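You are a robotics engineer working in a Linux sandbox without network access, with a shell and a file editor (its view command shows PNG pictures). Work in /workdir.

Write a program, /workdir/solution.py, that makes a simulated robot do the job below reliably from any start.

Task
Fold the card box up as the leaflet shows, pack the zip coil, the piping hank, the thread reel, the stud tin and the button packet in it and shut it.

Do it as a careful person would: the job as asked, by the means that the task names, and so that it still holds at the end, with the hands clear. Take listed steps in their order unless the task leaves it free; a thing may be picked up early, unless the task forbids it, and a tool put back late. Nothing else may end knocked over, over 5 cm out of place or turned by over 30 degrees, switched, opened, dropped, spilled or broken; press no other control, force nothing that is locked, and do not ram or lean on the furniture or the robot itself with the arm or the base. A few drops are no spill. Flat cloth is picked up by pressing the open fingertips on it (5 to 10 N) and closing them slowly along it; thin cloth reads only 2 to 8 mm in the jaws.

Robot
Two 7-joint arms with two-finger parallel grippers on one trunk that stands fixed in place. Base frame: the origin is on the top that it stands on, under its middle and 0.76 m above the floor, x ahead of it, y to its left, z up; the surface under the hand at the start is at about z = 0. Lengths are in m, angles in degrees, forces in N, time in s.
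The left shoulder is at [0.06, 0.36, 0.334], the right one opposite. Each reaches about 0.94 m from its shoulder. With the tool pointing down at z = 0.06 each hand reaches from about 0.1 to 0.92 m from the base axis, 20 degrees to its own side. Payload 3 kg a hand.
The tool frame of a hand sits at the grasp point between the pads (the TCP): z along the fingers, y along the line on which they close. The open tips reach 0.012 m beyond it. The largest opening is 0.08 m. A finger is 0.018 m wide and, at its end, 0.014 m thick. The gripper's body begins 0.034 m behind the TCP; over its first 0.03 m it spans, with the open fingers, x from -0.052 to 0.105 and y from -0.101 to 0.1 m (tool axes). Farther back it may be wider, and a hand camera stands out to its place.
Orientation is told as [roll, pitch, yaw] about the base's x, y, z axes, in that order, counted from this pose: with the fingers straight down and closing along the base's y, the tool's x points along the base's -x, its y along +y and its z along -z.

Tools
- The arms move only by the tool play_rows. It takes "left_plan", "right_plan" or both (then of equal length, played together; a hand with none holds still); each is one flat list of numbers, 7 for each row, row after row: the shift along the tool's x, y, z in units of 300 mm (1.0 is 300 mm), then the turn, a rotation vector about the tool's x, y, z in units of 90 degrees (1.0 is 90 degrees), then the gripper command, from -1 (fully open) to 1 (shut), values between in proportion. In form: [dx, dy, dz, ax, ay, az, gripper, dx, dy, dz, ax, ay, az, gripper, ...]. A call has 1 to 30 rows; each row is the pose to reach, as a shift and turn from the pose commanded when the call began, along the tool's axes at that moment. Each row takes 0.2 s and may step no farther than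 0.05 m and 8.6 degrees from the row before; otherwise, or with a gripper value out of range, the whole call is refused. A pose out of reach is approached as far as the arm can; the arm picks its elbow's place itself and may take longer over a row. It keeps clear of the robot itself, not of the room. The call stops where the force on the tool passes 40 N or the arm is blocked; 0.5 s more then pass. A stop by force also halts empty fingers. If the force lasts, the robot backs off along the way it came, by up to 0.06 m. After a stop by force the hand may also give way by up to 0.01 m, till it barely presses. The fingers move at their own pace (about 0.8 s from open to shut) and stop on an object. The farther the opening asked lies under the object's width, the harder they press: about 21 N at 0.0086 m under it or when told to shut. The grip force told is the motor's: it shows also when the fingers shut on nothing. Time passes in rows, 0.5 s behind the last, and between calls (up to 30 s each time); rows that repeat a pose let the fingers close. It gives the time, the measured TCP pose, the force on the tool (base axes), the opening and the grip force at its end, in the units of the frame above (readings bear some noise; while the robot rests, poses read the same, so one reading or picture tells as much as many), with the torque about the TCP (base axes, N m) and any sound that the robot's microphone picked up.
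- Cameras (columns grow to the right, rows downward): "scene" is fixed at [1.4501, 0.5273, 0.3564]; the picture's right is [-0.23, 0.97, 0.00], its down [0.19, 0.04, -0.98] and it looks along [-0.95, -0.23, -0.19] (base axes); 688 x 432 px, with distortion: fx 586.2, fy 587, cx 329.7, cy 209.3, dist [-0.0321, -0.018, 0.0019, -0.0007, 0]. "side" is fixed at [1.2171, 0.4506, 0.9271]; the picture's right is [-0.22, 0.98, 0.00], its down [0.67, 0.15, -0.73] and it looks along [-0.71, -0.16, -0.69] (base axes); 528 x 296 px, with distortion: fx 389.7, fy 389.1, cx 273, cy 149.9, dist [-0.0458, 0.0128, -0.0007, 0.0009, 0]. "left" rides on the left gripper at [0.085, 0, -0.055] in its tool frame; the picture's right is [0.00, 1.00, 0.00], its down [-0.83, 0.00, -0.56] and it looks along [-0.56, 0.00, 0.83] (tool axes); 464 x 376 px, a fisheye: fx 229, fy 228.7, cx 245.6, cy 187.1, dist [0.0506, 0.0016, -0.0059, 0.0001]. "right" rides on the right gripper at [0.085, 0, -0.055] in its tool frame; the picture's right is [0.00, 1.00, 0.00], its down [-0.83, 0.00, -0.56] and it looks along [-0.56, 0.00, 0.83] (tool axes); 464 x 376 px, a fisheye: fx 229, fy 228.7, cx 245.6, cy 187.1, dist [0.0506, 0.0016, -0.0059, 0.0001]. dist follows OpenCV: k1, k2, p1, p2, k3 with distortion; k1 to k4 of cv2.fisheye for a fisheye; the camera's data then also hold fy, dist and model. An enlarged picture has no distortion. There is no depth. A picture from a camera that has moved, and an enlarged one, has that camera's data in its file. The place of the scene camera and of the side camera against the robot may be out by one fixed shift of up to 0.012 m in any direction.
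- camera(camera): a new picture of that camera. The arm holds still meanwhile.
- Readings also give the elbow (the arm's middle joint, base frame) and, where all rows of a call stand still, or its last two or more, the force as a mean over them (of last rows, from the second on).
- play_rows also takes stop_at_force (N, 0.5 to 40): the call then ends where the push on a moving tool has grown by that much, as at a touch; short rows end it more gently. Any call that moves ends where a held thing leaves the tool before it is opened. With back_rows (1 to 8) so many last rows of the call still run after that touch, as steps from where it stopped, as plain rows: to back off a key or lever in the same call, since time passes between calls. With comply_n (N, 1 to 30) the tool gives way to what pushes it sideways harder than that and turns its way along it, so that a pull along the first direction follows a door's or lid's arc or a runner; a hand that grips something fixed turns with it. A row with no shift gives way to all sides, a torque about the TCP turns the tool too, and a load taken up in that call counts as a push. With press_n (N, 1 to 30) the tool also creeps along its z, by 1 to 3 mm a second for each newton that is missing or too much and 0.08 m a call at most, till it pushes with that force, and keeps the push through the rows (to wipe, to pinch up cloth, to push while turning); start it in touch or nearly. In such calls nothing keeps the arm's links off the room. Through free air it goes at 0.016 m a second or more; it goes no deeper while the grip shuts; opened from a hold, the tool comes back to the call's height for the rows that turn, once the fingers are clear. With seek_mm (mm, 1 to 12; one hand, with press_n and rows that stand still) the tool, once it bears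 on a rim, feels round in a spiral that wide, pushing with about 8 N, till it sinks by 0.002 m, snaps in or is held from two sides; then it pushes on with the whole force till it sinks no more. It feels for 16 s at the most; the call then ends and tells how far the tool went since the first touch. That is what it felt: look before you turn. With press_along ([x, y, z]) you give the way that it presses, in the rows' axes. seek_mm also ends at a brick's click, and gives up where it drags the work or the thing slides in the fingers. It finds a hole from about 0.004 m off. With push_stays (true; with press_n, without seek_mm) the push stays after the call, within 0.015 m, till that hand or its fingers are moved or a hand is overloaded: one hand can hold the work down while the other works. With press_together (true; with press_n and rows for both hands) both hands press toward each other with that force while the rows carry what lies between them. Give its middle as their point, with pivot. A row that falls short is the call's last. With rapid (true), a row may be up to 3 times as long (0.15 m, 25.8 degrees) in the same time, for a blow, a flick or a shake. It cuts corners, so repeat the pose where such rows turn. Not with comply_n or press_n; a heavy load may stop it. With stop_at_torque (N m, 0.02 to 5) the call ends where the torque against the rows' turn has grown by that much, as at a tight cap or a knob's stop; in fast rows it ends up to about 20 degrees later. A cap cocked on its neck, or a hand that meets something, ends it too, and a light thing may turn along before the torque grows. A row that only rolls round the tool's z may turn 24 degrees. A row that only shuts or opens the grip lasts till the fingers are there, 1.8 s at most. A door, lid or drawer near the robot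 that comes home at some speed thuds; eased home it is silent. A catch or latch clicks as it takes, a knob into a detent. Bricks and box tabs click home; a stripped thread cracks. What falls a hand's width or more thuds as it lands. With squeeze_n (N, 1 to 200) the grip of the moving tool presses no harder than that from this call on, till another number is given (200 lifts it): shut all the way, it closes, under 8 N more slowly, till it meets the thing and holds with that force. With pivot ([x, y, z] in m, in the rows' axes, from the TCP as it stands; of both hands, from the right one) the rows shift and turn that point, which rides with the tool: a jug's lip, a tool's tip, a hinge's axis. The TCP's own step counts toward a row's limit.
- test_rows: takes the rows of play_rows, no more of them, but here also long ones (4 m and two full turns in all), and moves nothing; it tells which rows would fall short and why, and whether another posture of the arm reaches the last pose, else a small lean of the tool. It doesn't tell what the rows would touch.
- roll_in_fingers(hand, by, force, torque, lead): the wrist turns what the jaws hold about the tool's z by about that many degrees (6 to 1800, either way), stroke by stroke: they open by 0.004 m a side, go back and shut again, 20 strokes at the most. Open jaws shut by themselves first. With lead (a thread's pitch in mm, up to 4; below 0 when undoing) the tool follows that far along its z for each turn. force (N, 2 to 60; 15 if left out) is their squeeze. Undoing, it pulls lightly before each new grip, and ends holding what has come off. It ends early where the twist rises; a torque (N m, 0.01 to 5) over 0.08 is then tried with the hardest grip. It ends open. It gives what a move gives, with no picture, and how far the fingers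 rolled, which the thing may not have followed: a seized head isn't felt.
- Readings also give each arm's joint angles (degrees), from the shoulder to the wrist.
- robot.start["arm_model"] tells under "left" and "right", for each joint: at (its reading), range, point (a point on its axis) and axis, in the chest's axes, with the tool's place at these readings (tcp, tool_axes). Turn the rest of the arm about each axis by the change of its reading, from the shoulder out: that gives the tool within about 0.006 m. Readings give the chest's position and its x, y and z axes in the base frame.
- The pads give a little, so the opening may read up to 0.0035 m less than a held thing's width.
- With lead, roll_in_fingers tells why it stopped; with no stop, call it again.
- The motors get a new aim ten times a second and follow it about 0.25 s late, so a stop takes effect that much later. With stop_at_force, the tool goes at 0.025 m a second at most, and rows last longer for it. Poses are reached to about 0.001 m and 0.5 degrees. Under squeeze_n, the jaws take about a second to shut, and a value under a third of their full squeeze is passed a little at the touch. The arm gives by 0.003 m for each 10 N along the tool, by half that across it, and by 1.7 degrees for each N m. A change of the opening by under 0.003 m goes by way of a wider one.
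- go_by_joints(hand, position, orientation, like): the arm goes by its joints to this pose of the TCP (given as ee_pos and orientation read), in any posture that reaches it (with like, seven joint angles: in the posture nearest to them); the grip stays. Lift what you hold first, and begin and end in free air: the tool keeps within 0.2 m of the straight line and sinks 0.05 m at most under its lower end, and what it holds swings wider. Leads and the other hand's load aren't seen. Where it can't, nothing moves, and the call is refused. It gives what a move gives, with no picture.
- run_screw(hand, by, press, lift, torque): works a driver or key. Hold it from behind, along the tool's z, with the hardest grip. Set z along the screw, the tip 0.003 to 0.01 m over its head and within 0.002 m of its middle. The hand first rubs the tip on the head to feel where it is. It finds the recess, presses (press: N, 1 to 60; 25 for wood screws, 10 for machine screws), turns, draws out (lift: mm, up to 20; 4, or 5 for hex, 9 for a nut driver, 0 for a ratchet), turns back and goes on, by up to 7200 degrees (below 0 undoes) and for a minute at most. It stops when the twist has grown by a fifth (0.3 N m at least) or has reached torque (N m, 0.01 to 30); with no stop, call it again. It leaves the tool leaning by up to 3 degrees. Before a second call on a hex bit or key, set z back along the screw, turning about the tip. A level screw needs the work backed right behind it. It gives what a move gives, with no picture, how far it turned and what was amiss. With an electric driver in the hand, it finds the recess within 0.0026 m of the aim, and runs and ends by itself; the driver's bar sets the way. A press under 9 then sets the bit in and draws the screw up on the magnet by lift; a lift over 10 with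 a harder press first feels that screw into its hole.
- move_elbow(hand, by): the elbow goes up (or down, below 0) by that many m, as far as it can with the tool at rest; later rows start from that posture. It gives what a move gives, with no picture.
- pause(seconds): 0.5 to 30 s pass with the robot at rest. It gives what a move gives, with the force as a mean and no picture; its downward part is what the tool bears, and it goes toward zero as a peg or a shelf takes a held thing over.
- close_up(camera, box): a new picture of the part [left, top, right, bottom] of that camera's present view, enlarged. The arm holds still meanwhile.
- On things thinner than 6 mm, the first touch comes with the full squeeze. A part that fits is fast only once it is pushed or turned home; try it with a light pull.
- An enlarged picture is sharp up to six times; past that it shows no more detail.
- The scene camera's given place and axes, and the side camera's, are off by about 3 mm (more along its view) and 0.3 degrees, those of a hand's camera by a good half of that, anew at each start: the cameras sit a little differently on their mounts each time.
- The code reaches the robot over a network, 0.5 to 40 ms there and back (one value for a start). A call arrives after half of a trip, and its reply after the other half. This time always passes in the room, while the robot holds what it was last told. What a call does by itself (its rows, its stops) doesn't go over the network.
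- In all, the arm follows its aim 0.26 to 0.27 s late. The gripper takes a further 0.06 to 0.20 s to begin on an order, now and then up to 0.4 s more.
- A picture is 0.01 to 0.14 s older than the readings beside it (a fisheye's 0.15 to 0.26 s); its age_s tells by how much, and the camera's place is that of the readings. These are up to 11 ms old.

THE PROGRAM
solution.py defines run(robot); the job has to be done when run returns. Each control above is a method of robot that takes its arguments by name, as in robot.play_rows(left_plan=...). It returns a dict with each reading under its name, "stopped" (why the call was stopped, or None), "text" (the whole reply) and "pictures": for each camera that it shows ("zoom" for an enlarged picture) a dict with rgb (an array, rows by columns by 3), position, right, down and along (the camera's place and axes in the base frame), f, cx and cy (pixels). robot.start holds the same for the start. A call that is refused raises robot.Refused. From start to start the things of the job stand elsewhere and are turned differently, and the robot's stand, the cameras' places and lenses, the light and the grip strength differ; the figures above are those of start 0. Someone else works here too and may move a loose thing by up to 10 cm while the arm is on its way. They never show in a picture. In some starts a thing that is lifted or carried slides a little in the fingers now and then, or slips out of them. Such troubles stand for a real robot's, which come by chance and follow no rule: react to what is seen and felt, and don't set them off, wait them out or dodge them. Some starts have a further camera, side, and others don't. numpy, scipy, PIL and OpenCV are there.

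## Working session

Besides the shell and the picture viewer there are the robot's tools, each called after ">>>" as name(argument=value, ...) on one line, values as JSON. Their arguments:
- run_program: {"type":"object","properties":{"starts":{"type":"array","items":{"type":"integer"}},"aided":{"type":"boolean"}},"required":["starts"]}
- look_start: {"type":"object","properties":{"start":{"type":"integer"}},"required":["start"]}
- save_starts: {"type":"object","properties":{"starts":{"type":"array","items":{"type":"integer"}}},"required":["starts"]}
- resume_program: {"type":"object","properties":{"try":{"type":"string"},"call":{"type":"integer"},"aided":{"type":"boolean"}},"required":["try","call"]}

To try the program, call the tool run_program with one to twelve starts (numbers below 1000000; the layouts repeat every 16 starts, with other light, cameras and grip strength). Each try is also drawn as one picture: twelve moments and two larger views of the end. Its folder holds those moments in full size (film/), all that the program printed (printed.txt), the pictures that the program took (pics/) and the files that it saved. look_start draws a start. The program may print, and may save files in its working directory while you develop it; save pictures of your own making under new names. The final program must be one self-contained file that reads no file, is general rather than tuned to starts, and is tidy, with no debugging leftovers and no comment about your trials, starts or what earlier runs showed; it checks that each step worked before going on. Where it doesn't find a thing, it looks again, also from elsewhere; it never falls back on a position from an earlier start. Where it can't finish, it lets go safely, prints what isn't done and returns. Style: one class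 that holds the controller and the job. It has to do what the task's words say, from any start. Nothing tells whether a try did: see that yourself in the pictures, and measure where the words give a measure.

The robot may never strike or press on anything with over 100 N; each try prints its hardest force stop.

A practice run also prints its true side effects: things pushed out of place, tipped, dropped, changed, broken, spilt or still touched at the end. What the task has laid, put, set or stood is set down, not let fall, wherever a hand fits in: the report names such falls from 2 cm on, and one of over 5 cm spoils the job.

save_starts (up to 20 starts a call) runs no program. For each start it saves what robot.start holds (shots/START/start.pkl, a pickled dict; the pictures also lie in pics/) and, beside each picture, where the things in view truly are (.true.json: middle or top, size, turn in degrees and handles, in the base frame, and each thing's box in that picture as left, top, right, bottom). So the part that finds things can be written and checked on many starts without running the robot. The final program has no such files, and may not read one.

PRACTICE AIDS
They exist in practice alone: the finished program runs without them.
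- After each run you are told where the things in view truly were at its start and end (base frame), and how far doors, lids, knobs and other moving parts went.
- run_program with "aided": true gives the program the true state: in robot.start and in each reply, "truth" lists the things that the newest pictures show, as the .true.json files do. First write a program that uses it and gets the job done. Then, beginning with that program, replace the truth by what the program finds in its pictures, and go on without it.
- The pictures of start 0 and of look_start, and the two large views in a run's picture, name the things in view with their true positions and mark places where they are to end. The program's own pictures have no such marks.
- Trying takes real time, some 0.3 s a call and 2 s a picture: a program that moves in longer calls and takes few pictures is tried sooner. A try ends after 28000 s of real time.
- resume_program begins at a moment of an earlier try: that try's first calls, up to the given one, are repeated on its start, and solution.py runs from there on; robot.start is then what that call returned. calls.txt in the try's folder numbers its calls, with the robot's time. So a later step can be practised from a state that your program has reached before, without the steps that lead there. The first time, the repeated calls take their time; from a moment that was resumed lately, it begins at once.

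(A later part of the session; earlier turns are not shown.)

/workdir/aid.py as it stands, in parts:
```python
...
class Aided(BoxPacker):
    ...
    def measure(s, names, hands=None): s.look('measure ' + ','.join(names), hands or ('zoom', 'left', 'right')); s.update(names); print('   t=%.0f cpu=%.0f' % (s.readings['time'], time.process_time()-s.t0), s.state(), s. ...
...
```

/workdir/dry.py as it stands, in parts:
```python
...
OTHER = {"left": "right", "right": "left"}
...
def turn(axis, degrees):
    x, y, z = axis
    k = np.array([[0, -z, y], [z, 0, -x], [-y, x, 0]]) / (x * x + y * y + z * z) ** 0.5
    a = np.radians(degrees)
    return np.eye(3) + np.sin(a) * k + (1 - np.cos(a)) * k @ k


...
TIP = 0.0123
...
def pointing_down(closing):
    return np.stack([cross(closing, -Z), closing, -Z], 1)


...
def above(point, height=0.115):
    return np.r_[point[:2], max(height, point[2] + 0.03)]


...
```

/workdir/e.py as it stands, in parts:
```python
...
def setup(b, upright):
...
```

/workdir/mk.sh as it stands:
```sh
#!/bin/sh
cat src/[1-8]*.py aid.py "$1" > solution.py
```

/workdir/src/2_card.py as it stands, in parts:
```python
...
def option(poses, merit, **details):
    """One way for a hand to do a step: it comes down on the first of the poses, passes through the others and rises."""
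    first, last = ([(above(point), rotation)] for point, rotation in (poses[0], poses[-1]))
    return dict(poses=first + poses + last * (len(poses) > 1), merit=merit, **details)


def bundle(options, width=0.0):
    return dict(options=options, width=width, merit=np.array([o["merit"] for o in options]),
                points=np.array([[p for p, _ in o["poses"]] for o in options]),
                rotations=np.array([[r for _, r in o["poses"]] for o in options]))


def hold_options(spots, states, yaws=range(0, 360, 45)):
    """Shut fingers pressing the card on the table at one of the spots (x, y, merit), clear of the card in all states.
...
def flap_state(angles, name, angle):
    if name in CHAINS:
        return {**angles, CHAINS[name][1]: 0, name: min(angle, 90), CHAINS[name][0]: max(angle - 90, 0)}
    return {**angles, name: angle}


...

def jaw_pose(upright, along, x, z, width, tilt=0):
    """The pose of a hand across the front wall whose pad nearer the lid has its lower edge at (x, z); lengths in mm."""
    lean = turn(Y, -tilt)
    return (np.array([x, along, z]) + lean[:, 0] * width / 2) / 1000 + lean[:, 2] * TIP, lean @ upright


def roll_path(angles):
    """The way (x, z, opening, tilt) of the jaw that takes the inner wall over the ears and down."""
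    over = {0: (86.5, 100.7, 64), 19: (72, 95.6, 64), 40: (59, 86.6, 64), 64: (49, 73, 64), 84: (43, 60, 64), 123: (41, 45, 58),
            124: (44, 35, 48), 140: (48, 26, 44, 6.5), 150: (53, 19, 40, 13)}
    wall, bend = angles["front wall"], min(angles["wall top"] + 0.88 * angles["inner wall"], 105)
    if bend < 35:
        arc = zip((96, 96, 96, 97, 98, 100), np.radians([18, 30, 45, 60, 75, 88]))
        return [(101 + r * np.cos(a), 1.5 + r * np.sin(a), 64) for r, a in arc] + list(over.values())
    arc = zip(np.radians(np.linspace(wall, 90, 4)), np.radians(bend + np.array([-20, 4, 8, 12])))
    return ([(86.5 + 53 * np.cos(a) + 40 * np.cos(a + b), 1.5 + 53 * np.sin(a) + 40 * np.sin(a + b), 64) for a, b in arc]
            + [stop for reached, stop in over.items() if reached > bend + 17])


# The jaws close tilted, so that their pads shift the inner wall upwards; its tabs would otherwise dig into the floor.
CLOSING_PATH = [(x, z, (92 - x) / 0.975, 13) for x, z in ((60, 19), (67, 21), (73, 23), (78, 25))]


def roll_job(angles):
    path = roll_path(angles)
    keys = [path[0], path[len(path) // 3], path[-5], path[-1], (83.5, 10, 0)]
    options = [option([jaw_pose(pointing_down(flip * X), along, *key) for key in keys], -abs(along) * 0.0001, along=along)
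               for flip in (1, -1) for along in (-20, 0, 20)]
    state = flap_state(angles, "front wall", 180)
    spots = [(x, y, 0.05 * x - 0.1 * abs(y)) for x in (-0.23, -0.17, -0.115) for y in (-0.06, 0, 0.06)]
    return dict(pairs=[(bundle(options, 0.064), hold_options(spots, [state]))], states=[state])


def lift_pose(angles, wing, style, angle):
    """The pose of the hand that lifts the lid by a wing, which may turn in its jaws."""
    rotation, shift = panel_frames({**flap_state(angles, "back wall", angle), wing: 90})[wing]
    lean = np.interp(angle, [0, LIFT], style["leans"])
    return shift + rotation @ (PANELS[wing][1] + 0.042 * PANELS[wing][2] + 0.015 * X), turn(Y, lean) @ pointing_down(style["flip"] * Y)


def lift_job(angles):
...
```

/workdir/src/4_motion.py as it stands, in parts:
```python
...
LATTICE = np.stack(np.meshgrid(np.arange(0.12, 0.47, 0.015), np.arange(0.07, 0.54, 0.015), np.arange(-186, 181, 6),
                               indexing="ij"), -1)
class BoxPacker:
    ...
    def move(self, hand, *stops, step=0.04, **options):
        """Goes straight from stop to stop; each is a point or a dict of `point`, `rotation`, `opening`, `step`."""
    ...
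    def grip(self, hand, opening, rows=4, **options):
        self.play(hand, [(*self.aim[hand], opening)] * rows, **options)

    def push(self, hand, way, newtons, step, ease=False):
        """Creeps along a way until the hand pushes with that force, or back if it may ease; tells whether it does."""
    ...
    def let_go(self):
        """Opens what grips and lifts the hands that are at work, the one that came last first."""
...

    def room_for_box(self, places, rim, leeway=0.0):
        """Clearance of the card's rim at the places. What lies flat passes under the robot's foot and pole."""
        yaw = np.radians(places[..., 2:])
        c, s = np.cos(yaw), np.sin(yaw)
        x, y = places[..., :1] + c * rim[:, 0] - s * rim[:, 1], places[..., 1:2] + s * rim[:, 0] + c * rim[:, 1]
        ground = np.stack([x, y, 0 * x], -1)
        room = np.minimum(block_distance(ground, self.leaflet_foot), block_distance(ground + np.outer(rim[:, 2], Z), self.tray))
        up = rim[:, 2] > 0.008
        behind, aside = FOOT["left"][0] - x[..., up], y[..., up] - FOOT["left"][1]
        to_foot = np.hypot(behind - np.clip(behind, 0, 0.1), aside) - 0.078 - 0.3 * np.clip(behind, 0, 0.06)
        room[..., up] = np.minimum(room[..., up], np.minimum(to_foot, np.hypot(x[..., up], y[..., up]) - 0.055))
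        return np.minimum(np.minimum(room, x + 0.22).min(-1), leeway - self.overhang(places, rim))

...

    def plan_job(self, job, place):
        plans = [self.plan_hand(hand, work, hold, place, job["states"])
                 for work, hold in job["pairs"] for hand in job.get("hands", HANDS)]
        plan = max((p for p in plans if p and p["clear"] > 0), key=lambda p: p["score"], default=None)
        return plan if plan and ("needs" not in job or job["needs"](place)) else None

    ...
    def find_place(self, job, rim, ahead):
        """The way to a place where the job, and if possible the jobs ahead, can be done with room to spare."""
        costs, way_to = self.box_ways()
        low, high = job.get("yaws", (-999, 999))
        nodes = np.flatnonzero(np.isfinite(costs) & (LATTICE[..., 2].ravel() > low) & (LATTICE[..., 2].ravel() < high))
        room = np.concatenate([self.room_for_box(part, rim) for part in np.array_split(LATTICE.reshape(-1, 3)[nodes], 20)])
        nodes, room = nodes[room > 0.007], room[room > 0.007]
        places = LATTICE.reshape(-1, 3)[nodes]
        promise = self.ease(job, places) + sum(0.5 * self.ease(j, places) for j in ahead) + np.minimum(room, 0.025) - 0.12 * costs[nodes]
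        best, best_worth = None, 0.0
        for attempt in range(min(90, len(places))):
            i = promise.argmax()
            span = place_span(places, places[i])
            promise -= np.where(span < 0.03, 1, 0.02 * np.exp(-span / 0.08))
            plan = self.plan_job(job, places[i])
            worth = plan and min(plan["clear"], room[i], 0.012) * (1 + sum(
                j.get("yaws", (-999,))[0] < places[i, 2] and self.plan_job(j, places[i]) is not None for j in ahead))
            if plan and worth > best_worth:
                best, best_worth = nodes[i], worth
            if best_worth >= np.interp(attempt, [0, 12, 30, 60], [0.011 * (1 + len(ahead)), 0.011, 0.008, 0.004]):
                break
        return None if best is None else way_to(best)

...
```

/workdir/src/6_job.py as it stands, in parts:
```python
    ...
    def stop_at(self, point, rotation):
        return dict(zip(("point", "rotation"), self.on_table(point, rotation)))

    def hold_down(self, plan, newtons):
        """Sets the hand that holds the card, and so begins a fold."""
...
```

```bash
cd /workdir && for s in 5 1 4; do echo "== $s"; awk '/^fold the front wall/{exit} {print}' runs/067_start$s/printed.txt | grep -v "^   at\|crimp" | cut -c1-140; done
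```

```text
== 5
fold the left side
  slide [  0.252   0.215 -28.   ] -> [ 0.255  0.28  -6.   ] room 0.001 cpu=6
  right works, clear 0.018 [ 0.  0. 90.] hold [0.055 0.066 0.018] [ 0. 35. 45.]
   crack 14.7
   t=42 cpu=7 LS:8 [ 0.255  0.282 -6.   ]
   peak F [ -3.5 -13.   28. ] H [-2.2  6.4 22.8] w 0.0001 LS:158 LFE:-63 LBE:-70 [ 0.255  0.282 -6.   ]
   t=66 cpu=8 LS:90 LFE:-32 LBE:-35 [ 0.255  0.282 -6.   ]
fold the right side
  slide [ 0.255  0.282 -6.   ] -> [  0.24   0.22 -24.  ] room 0.011 cpu=13
  left works, clear 0.013 [-15.   0. -90.] hold [ 0.055 -0.062  0.018] [  0. -20.  90.]
   crack 11.2
   t=114 cpu=15 LS:90 LFE:-32 LBE:-35 RS:11 [  0.241   0.221 -24.   ]
STOP stopped in row 25 (left hand): the force on the tool passed its limit at 44
   t=131 cpu=15 LS:90 LFE:-32 LBE:-35 RS:83 RFE:-13 RBE:-18 [  0.243   0.218 -25.   ]
fold the left front ear
  slide [  0.243   0.218 -25.   ] -> [ 0.375  0.415 54.   ] room 0.005 cpu=18
  left works, clear 0.016 [ -4.  -3. 148.] hold [-0.22  -0.07   0.015] [  0.   0. -60.]
   t=190 cpu=19 LS:91 LFE:77 LBE:-35 RS:83 RFE:-13 RBE:-19 [ 0.376  0.416 54.   ]
fold the right front ear
  left works, clear 0.008 [-5.  1. 13.] hold [-0.17  -0.07   0.015] [  0.   0. -60.]
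   t=217 cpu=20 LS:91 LFE:77 LBE:-35 RS:84 RFE:77 RBE:-19 [ 0.377  0.416 54.   ]
fold the left back ear
  slide [ 0.377  0.416 54.   ] -> [ 0.3    0.385 84.   ] room 0.018 cpu=24
  left works, clear 0.016 [  -4.  -11. -144.] hold [-0.216  0.07   0.018] [  0. -20.   0.]
   t=272 cpu=25 LS:84 LFE:77 LBE:95 RS:84 RFE:76 RBE:-19 [ 0.3    0.385 84.   ]
fold the right back ear
  slide [ 0.3    0.385 84.   ] -> [  0.33   0.31 -78.  ] room 0.005 cpu=30
  left works, clear 0.018 [ -5.  -1. -11.] hold [ 0.17  -0.07   0.015] [  0.   0. 180.]
   t=351 cpu=31 LS:73 LFE:76 LBE:95 RS:81 RFE:76 RBE:95 [  0.33   0.31 -78.  ]
== 1
fold the left side
  slide [0.25  0.243 5.   ] -> [ 0.27  0.34 -6.  ] room 0.013 cpu=6
  right works, clear 0.013 [ 0.  0. 90.] hold [-0.     0.066  0.018] [ 0. 35. 45.]
   crack 0.5
   t=44 cpu=7 LS:6 [ 0.271  0.343 -6.   ]
   peak F [ -3.6 -10.1  23.6] H [-3.2  5.8 22.2] w 0.0 LS:161 LFE:-75 LBE:-74 [ 0.272  0.343 -6.   ]
   t=69 cpu=7 LS:91 LFE:-39 LBE:-38 [ 0.272  0.342 -6.   ]
fold the right side
  left works, clear 0.018 [-15.   0. -90.] hold [ 0.055 -0.062  0.018] [  0. -20.  90.]
   crack 12.8
   t=94 cpu=9 LS:91 LFE:-39 LBE:-38 RS:12 [ 0.273  0.343 -6.   ]
STOP stopped in row 27 (left hand): the force on the tool passed its limit at 42
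   t=113 cpu=9 LS:91 LFE:-39 LBE:-38 RS:84 RFE:-14 RBE:-16 [ 0.274  0.339 -6.   ]
fold the left front ear
  slide [ 0.274  0.339 -6.   ] -> [ 0.36  0.46 54.  ] room 0.006 cpu=12
  left works, clear 0.015 [ -4.  -3. 141.] hold [-0.22  -0.07   0.015] [0. 0. 0.]
   t=169 cpu=13 LS:92 LFE:77 LBE:-38 RS:84 RFE:-14 RBE:-16 [ 0.36   0.461 54.   ]
fold the right front ear
  left works, clear 0.018 [-5. 15. 13.] hold [-0.17  -0.07   0.015] [0. 0. 0.]
   t=199 cpu=14 LS:92 LFE:77 LBE:-38 RS:84 RFE:78 RBE:-16 [ 0.361  0.461 54.   ]
fold the left back ear
  slide [ 0.361  0.461 54.   ] -> [ 0.285  0.475 96.   ] room 0.020 cpu=18
  left works, clear 0.017 [ 4. 11. 39.] hold [-0.216  0.07   0.018] [  0. -20.   0.]
   t=257 cpu=18 LS:85 LFE:77 LBE:95 RS:84 RFE:78 RBE:-16 [ 0.287  0.475 96.   ]
fold the right back ear
  slide [ 0.287  0.475 96.   ] -> [  0.33    0.325 -84.   ] room 0.005 cpu=26
  slide [  0.329   0.324 -84.   ] -> [  0.33    0.295 -84.   ] room 0.026 cpu=29
  left works, clear 0.018 [-5. -0. -5.] hold [0.17  0.07  0.015] [  0.   0. -60.]
   t=364 cpu=30 LS:92 LFE:76 LBE:95 RS:85 RFE:78 RBE:95 [  0.333   0.295 -84.   ]
== 4
fold the left side
  slide [ 0.279  0.179 22.   ] -> [  0.3     0.205 -66.   ] room 0.002 cpu=5
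STOP stopped in row 8 (left hand): the held thing left the tool; the commanded p
  slide [ 0.259  0.185 -5.   ] -> [  0.315   0.205 -78.   ] room 0.014 cpu=10
STOP stopped in row 6 (left hand): the force on the tool passed its limit at 40 
  right works, clear 0.013 [ 0.  0. 90.] hold [-0.055  0.066  0.018] [ 0. 35. 45.]
   crack -0.5
   t=62 cpu=11  [  0.265   0.189 -25.   ]
   crack 15.1
   t=72 cpu=11 LS:8 [  0.266   0.19  -25.   ]
   peak F [  3.1 -17.7  33.7] H [-4.   4.8 27.1] w 0.0001 LS:159 LFE:-71 LBE:-62 [  0.266   0.19  -25.   ]
   t=96 cpu=11 LS:90 LFE:-36 LBE:-32 [  0.266   0.19  -25.   ]
fold the right side
  left works, clear 0.014 [ -8.   0. -90.] hold [ 0.055 -0.062  0.018] [  0. -20.  90.]
   crack 10.6
   t=120 cpu=13 LS:90 LFE:-36 LBE:-32 RS:10 [  0.266   0.19  -25.   ]
STOP stopped in row 29 (left hand): the force on the tool passed its limit at 41
   t=140 cpu=13 LS:90 LFE:-36 LBE:-32 RS:86 RFE:-21 RBE:-24 [  0.265   0.185 -26.   ]
fold the left front ear
  slide [  0.265   0.185 -26.   ] -> [ 0.345  0.415 66.   ] room -0.001 cpu=17
  left works, clear 0.013 [ -4.  -3. 145.] hold [-0.22   0.     0.015] [  0.   0. 180.]
   t=205 cpu=19 LS:91 LFE:77 LBE:-32 RS:85 RFE:-21 RBE:-24 [ 0.346  0.416 66.   ]
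fold the right front ear
  left works, clear 0.018 [-5. 16. 20.] hold [-0.17  -0.07   0.015] [  0.   0. 180.]
   t=234 cpu=19 LS:91 LFE:77 LBE:-32 RS:86 RFE:77 RBE:-24 [ 0.345  0.417 66.   ]
fold the left back ear
  slide [ 0.345  0.417 66.   ] -> [ 0.345  0.355 78.   ] room 0.023 cpu=23
  left works, clear 0.011 [  -4.    3. -148.] hold [-0.216  0.07   0.018] [  0.  20. 180.]
   t=290 cpu=24 LS:87 LFE:77 LBE:96 RS:86 RFE:77 RBE:-80 [ 0.346  0.354 78.   ]
fold the right back ear
  slide [ 0.346  0.354 78.   ] -> [   0.285    0.31  -114.   ] room 0.011 cpu=30
STOP stopped in row 12 (left hand): the held thing left the tool; the commanded 
  slide [   0.285    0.311 -104.   ] -> [  0.3     0.205 -96.   ] room 0.015 cpu=33
  left works, clear 0.014 [ -1.  -5. -80.] hold [ 0.17  -0.07   0.015] [0. 0. 0.]
   t=392 cpu=34 LS:90 LFE:76 LBE:95 RS:82 RFE:77 RBE:95 [  0.3     0.206 -96.   ]
```

```bash
cd /workdir && cp -r src old/src_ctx9 && python3 - <<'E'
s=open('src/2_card.py').read()
a=s.index('def jaw_pose'); b=s.index('def lift_pose')
s=s[:a]+'''def jaw_pose(upright, along, x, z, width, tilt=0):
    """The pose of a hand across the front wall whose pad nearer the lid has its lower edge at (x, z); lengths in mm."""
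    lean = turn(Y, -tilt)
    return (np.array([x, along, z]) + lean[:, 0] * width / 2) / 1000 + lean[:, 2] * TIP, lean @ upright


def squeeze_pose(upright, along, width, tilt):
    """The pose of jaws that hold the double wall; tilting them draws the inner wall upwards."""
    a = np.radians(tilt)
    return jaw_pose(upright, along, 88 + 18 * max(np.sin(a), 0) - width * np.cos(a), 19 + 0.1 * tilt, width, tilt)


def roll_path(angles):
    """The way (x, z, opening) of the jaw that raises the front wall and takes the inner wall over the ears and down.

    It first presses close to the creases, so that the wall top's gives way before the inner wall's does.
    """
    over = [(76, 57, 64), (74, 55, 64), (54, 56, 64), (52, 45, 56), (52, 42, 39), (54, 30, 37), (58, 21, 33)]
    wall, top, inner = (angles[name] for name in ("front wall", "wall top", "inner wall"))
    if wall > 80 and top + inner > 135:
        return [(50, 66, 56), (50, 45, 50)] + over[-2:]
    walls, bends = np.radians(np.linspace(wall, 90, 6)), np.radians([0, top, top + inner])
    if top + inner < 35:
        x, z = 86.5 + np.cos(walls[:, None] + bends) @ (53, 7, 51) + 14.5, np.sin(walls[:, None] + bends) @ (53, 7, 51) - 17
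        rise = [(x[0] + 12, z[0], 64), *zip(x, z, [64] * 6), (94, 78, 64), (87, 74, 64), (81, 68, 64)]
    else:
        a = np.c_[walls, walls + np.radians(min(top + 0.7 * inner, 95))]
        x, z = 86.5 + np.cos(a) @ (53, 20) + 14.5, 1.5 + np.sin(a) @ (53, 20) + 1.5
        rise = [(x[0] + 12, z[0] + 10, 64), *zip(x, z, [64] * 6)][:-1]
    return rise + over


def roll_job(angles):
    path, options = roll_path(angles), []
    for flip, along in itertools.product((1, -1), (-20, 0, 20)):
        upright = pointing_down(flip * X)
        poses = [jaw_pose(upright, along, *path[i]) for i in (0, len(path) // 3, -4)]
        poses += [squeeze_pose(upright, along, 15, 22), jaw_pose(upright, along, 83.5, 10, 0)]
        options.append(option(poses, -abs(along) * 0.0001, along=along))
    state = flap_state(angles, "front wall", 180)
    spots = [(x, y, 0.05 * x - 0.1 * abs(y)) for x in (-0.23, -0.17, -0.115) for y in (-0.06, 0, 0.06)]
    return dict(pairs=[(bundle(options, 0.064), hold_options(spots, [state]))], states=[state], pressed=0.09 * X)


'''+s[b:]
open('src/2_card.py','w').write(s)
s=open('src/4_motion.py').read()
s=s.replace('''    def plan_job(self, job, place):
''','''    def plan_job(self, job, place):
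        if not self.supported(job, place):
            return None
''')
s=s.replace('''    def room_for_box(self''','''    def supported(self, job, places):
        """Whether the spot of the box on which a job presses lies on the table."""
        return "pressed" not in job or places[..., 1] + job["pressed"] * np.sin(np.radians(places[..., 2])) < self.table_edge - 0.003

    def room_for_box(self''',1)
s=s.replace('''        nodes = np.flatnonzero(np.isfinite(costs) & (LATTICE[..., 2].ravel() > low) & (LATTICE[..., 2].ravel() < high))
''','''        places = LATTICE.reshape(-1, 3)
        nodes = np.flatnonzero(np.isfinite(costs) & (places[:, 2] > low) & (places[:, 2] < high) & self.supported(job, places + 0.004 * Y))
''')
s=s.replace('''for part in np.array_split(LATTICE.reshape(-1, 3)[nodes], 20)])
        nodes, room = nodes[room > 0.007], room[room > 0.007]
        places = LATTICE.reshape(-1, 3)[nodes]
''','''for part in np.array_split(places[nodes], 20)])
        nodes, room = nodes[room > 0.007], room[room > 0.007]
        places = places[nodes]
''')
open('src/4_motion.py','w').write(s)
s=open('src/2_card.py').read().replace("pressed=0.09 * X","pressed=0.09"); open('src/2_card.py','w').write(s)
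E
cat e_roll.py > e.py; cat >> e.py <<'E'
def job(b):
    plan, hand, stop, show = setup(b, []); H = OTHER[hand]; R0 = plan["work"]["poses"][0][1]
    b.hold_down(plan, 18)
    path = roll_path(b.angles); print(np.round(path))
    first = stop(*path[0]); b.move(hand, dict(first, point=above(first["point"]), step=0.04), dict(first, step=0.025), squeeze_n=200)
    b.move(hand, *[stop(*p, 0, .012) for p in path[1:7]]); show('up', (hand,))
    for p in path[7:]: b.move(hand, stop(*p, 0, .004)); show(p, (hand,))
    b.push(H, -Z, 10, .002, ease=True)
    sq = lambda w, t: dict(b.stop_at(*squeeze_pose(R0, 0, w, t)), step=.002)
    b.move(hand, dict(sq(27, -6), opening=.027)); 
    b.move(hand, dict(sq(25, -6), opening=0), squeeze_n=15); b.grip(hand, 0, 3); show('shut', (hand,))
    for cycle in range(3):
        for t in (2, 9, 16, 22, 10, 0):
            b.move(hand, *[sq(1000*b.readings[hand+'_grip_width'], t)]*2); show(t, (hand,))
        if b.readings[hand+'_grip_width'] < .0105: break
    b.grip(hand, 0, 3, squeeze_n=12)
    b.move(hand, dict(stop(83.5, 9, 0), step=0.001)); show('down')
    b.push(hand, -Z, 26, 0.001); show('pressed')
    b.gripping[hand] = .03; b.let_go(); b.measure([])
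E
./mk.sh e.py
```

```text
(no output)
```

>>> resume_program(try="047_start4", call=115, aided=true)

```text
start 4: the program ran to its end; ended at 329 s after 98 calls; force stops 0; side effects: none; picture: runs/069_start4/film.png
truly, at the start (base frame, m): card box middle [0.279, 0.179, 0.002], turned 112.0 degrees; zip coil middle [0.6, 0.366, 0.017], turned -175.0 degrees; card box inside top [0.278, 0.178, 0.003], turned 112.0 degrees; piping hank middle [0.607, 0.276, 0.016], turned -175.0 degrees; thread reel middle [0.527, 0.32, 0.018], turned -175.0 degrees; stud tin middle [0.538, 0.211, 0.015], turned -175.0 degrees; button packet middle [0.615, 0.182, 0.016], turned -175.0 degrees; card box right front ear middle [0.335, 0.34, 0.002], turned to -0.0 degrees (shut 90.0, open 0.0); card box inner wall middle [0.439, 0.245, 0.002], turned to -0.0 degrees (shut 90.0, open 0.0); card box wall top middle [0.412, 0.233, 0.002], turned to -0.0 degrees (shut 90.0, open 0.0); card box front wall middle [0.384, 0.222, 0.002], turned to -0.0 degrees (shut 90.0, open 0.0); card box right side middle [0.231, 0.297, 0.002], turned to 0.0 degrees (shut 90.0, open 0.0); leaflet middle [0.391, -0.145, 0.133], turned 172.0 degrees; card box left front ear middle [0.432, 0.103, 0.002], turned to -0.0 degrees (shut 90.0, open 0.0); notions tray middle [0.571, 0.274, 0.006], turned -175.0 degrees; iron heat dial middle [0.92, -0.035, 0.087], turned to 0.0 degrees (shut 0.0, open 270.0)
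truly, at the end (base frame, m): card box middle [0.328, 0.235, 0.002], turned 116.0 degrees; zip coil middle [0.6, 0.366, 0.017], turned -175.0 degrees; card box inside top [0.326, 0.234, 0.003], turned 116.0 degrees; piping hank middle [0.607, 0.276, 0.016], turned -175.0 degrees; thread reel middle [0.527, 0.32, 0.018], turned -175.0 degrees; stud tin middle [0.538, 0.211, 0.015], turned -175.0 degrees; button packet middle [0.615, 0.182, 0.016], turned -175.0 degrees; card box inner wall middle [0.412, 0.276, 0.061], turned to 44.9 degrees (shut 90.0, open 0.0); card box wall top middle [0.434, 0.287, 0.047], turned to 57.1 degrees (shut 90.0, open 0.0); card box front wall middle [0.42, 0.28, 0.022], turned to 51.7 degrees (shut 90.0, open 0.0); card box right front ear middle [0.372, 0.337, 0.028], turned to 87.2 degrees (shut 90.0, open 0.0); card box lid middle [0.129, 0.138, 0.002], turned to 0.1 degrees (shut 90.0, open 0.0); card box left lid wing middle [0.178, 0.031, 0.002], turned to 0.1 degrees (shut 90.0, open 0.0); card box left side middle [0.373, 0.144, 0.028], turned to 89.1 degrees (shut 90.0, open 0.0); card box right side middle [0.283, 0.326, 0.028], turned to 89.8 degrees (shut 90.0, open 0.0); card box lid flap middle [0.036, 0.093, 0.002], turned to 0.1 degrees (shut 90.0, open 0.0)
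truly, parts that move: card box right front ear turns from 90 (shut) to 0 (open) degrees: -0 at the start, -0 to 97.7 on the way, 87.2 at the end; card box inner wall turns from 90 (shut) to 0 (open) degrees: -0 at the start, -0 to 78.2 on the way, 44.9 at the end; card box wall top turns from 90 (shut) to 0 (open) degrees: -0 at the start, -0 to 98.3 on the way, 57.1 at the end; card box front wall turns from 90 (shut) to 0 (open) degrees: -0 at the start, -0 to 90.6 on the way, 51.7 at the end; card box right side turns from 90 (shut) to 0 (open) degrees: 0 at the start, 0 to 90.2 on the way, 89.8 at the end; card box left front ear turns from 90 (shut) to 0 (open) degrees: -0 at the start, -0 to 91.1 on the way, 86.7 at the end; iron heat dial turns from 0 (shut) to 270 (open) degrees: 0 at the start, 0 to 0 on the way, 0 at the end; card box right back ear turns from 90 (shut) to 0 (open) degrees: -38.7 at the start, -41.6 to -38.7 on the way, -41.6 at the end
 [0.4 0.9 6.1] 90 98 15 90 90 90 nan lean 0 0 [ 0.326  0.235 26.   ] 
(54, 30, 37) tcp 71.2 42.7 w 36.7 g 1 [-1.8  0.8  5. ] 90 98 34 90 90 90 nan lean 0 0 [ 0.326  0.235 26.   ] 
(58, 21, 33) tcp 73.8 33.7 w 33.4 g 1 [-2.5  1.3  5.5] 90 98 48 90 90 nan 90 lean 0 0 [ 0.326  0.235 26.   ] 
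shut tcp 77.7 30.1 w 23.1 g 14 [2.9 1.7 3.4] 90 98 61 90 90 90 nan lean 0 0 [ 0.326  0.234 26.   ] 
2 tcp 76.7 32.0 w 22.9 g 15 [1.  0.3 3. ] 90 97 61 90 90 90 nan lean 0 0 [ 0.326  0.235 26.   ] 
9 tcp 76.1 34.1 w 25.1 g 17 [-0.9 -0.8  3.9] 90 95 64 90 90 90 nan lean 1 1 [ 0.326  0.235 26.   ] 
16 tcp 76.0 36.0 w 27.5 g 16 [-2.6 -0.2  2.4] 90 94 65 90 90 90 nan lean 1 1 [ 0.326  0.234 26.   ] 
22 tcp 75.4 38.4 w 29.5 g 16 [-2.8 -2.   5.6] 90 93 66 90 90 90 nan lean 1 1 [ 0.326  0.235 26.   ] 
10 tcp 75.9 36.1 w 24.7 g 14 [6.9 0.1 6.1] 90 94 65 90 90 90 nan lean 0 0 [ 0.326  0.234 26.   ] 
0 tcp 77.0 34.4 w 21.0 g 14 [ 6.3 -0.6  9.8] 90 94 66 90 90 90 nan lean 0 0 [ 0.326  0.234 26.   ] 
2 tcp 76.9 34.3 w 21.6 g 15 [1.5 2.4 9.3] 90 94 66 90 90 90 nan lean 0 0 [ 0.326  0.234 26.   ] 
9 tcp 76.4 35.5 w 23.4 g 16 [-1.  -0.1  5.8] 90 92 67 90 90 90 nan lean 0 0 [ 0.326  0.234 26.   ] 
16 tcp 76.1 37.1 w 26.2 g 16 [-0.9 -0.5  3.6] 90 91 68 90 90 90 nan lean 0 0 [ 0.326  0.234 26.   ] 
22 tcp 75.9 39.4 w 28.3 g 17 [-3.3 -0.9  5.4] 90 91 69 90 90 90 nan lean 1 1 [ 0.326  0.234 26.   ] 
10 tcp 77.0 36.6 w 23.6 g 15 [ 6.7 -0.5  6.4] 90 89 71 90 90 90 nan lean 0 0 [ 0.326  0.234 26.   ] 
0 tcp 77.9 34.5 w 20.5 g 13 [ 4.8  1.3 12.9] 90 90 71 90 90 90 nan lean 0 0 [ 0.326  0.234 26.   ] 
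2 tcp 77.8 34.4 w 20.7 g 14 [-0.6  2.5 10.8] 90 90 71 90 90 90 nan lean 0 0 [ 0.326  0.234 26.   ] 
9 tcp 77.4 35.4 w 22.7 g 17 [-4.1 -0.7  8.8] 90 88 73 90 90 90 nan lean 0 0 [ 0.326  0.235 26.   ] 
16 tcp 77.2 36.8 w 25.2 g 16 [-3.5 -0.8  5.4] 90 87 74 90 90 90 nan lean 0 0 [ 0.326  0.235 26.   ] 
22 tcp 77.0 38.7 w 27.2 g 18 [-1.6 -0.6  5.4] 90 87 75 90 90 90 nan lean 0 0 [ 0.326  0.235 26.   ] 
10 tcp 77.0 36.2 w 22.7 g 14 [6.2 1.7 5.3] 90 85 78 90 90 90 nan lean 0 0 [ 0.326  0.235 26.   ] 
0 tcp 77.9 34.3 w 19.4 g 13 [ 4.3  2.4 10. ] 90 85 78 90 90 90 nan lean 0 0 [ 0.325  0.235 26.   ] 
down tcp 81.0 28.1 w 20.8 g 12 [-11.7  -1.4  25.4] 89 88 75 90 90 90 nan lean 0 0 [ 0.328  0.236 26.   ] 
pressed tcp 81.0 28.1 w 20.8 g 12 [-11.7  -1.4  25.4] 89 88 75 90 90 90 nan lean 0 0 [ 0.328  0.236 26.   ] 
   t=329 cpu=6 FW:52 WT:57 IW:45 LS:89 LFE:87 LBE:-34 RS:90 RFE:87 RBE:-39 [ 0.328  0.235 26.   ]
```

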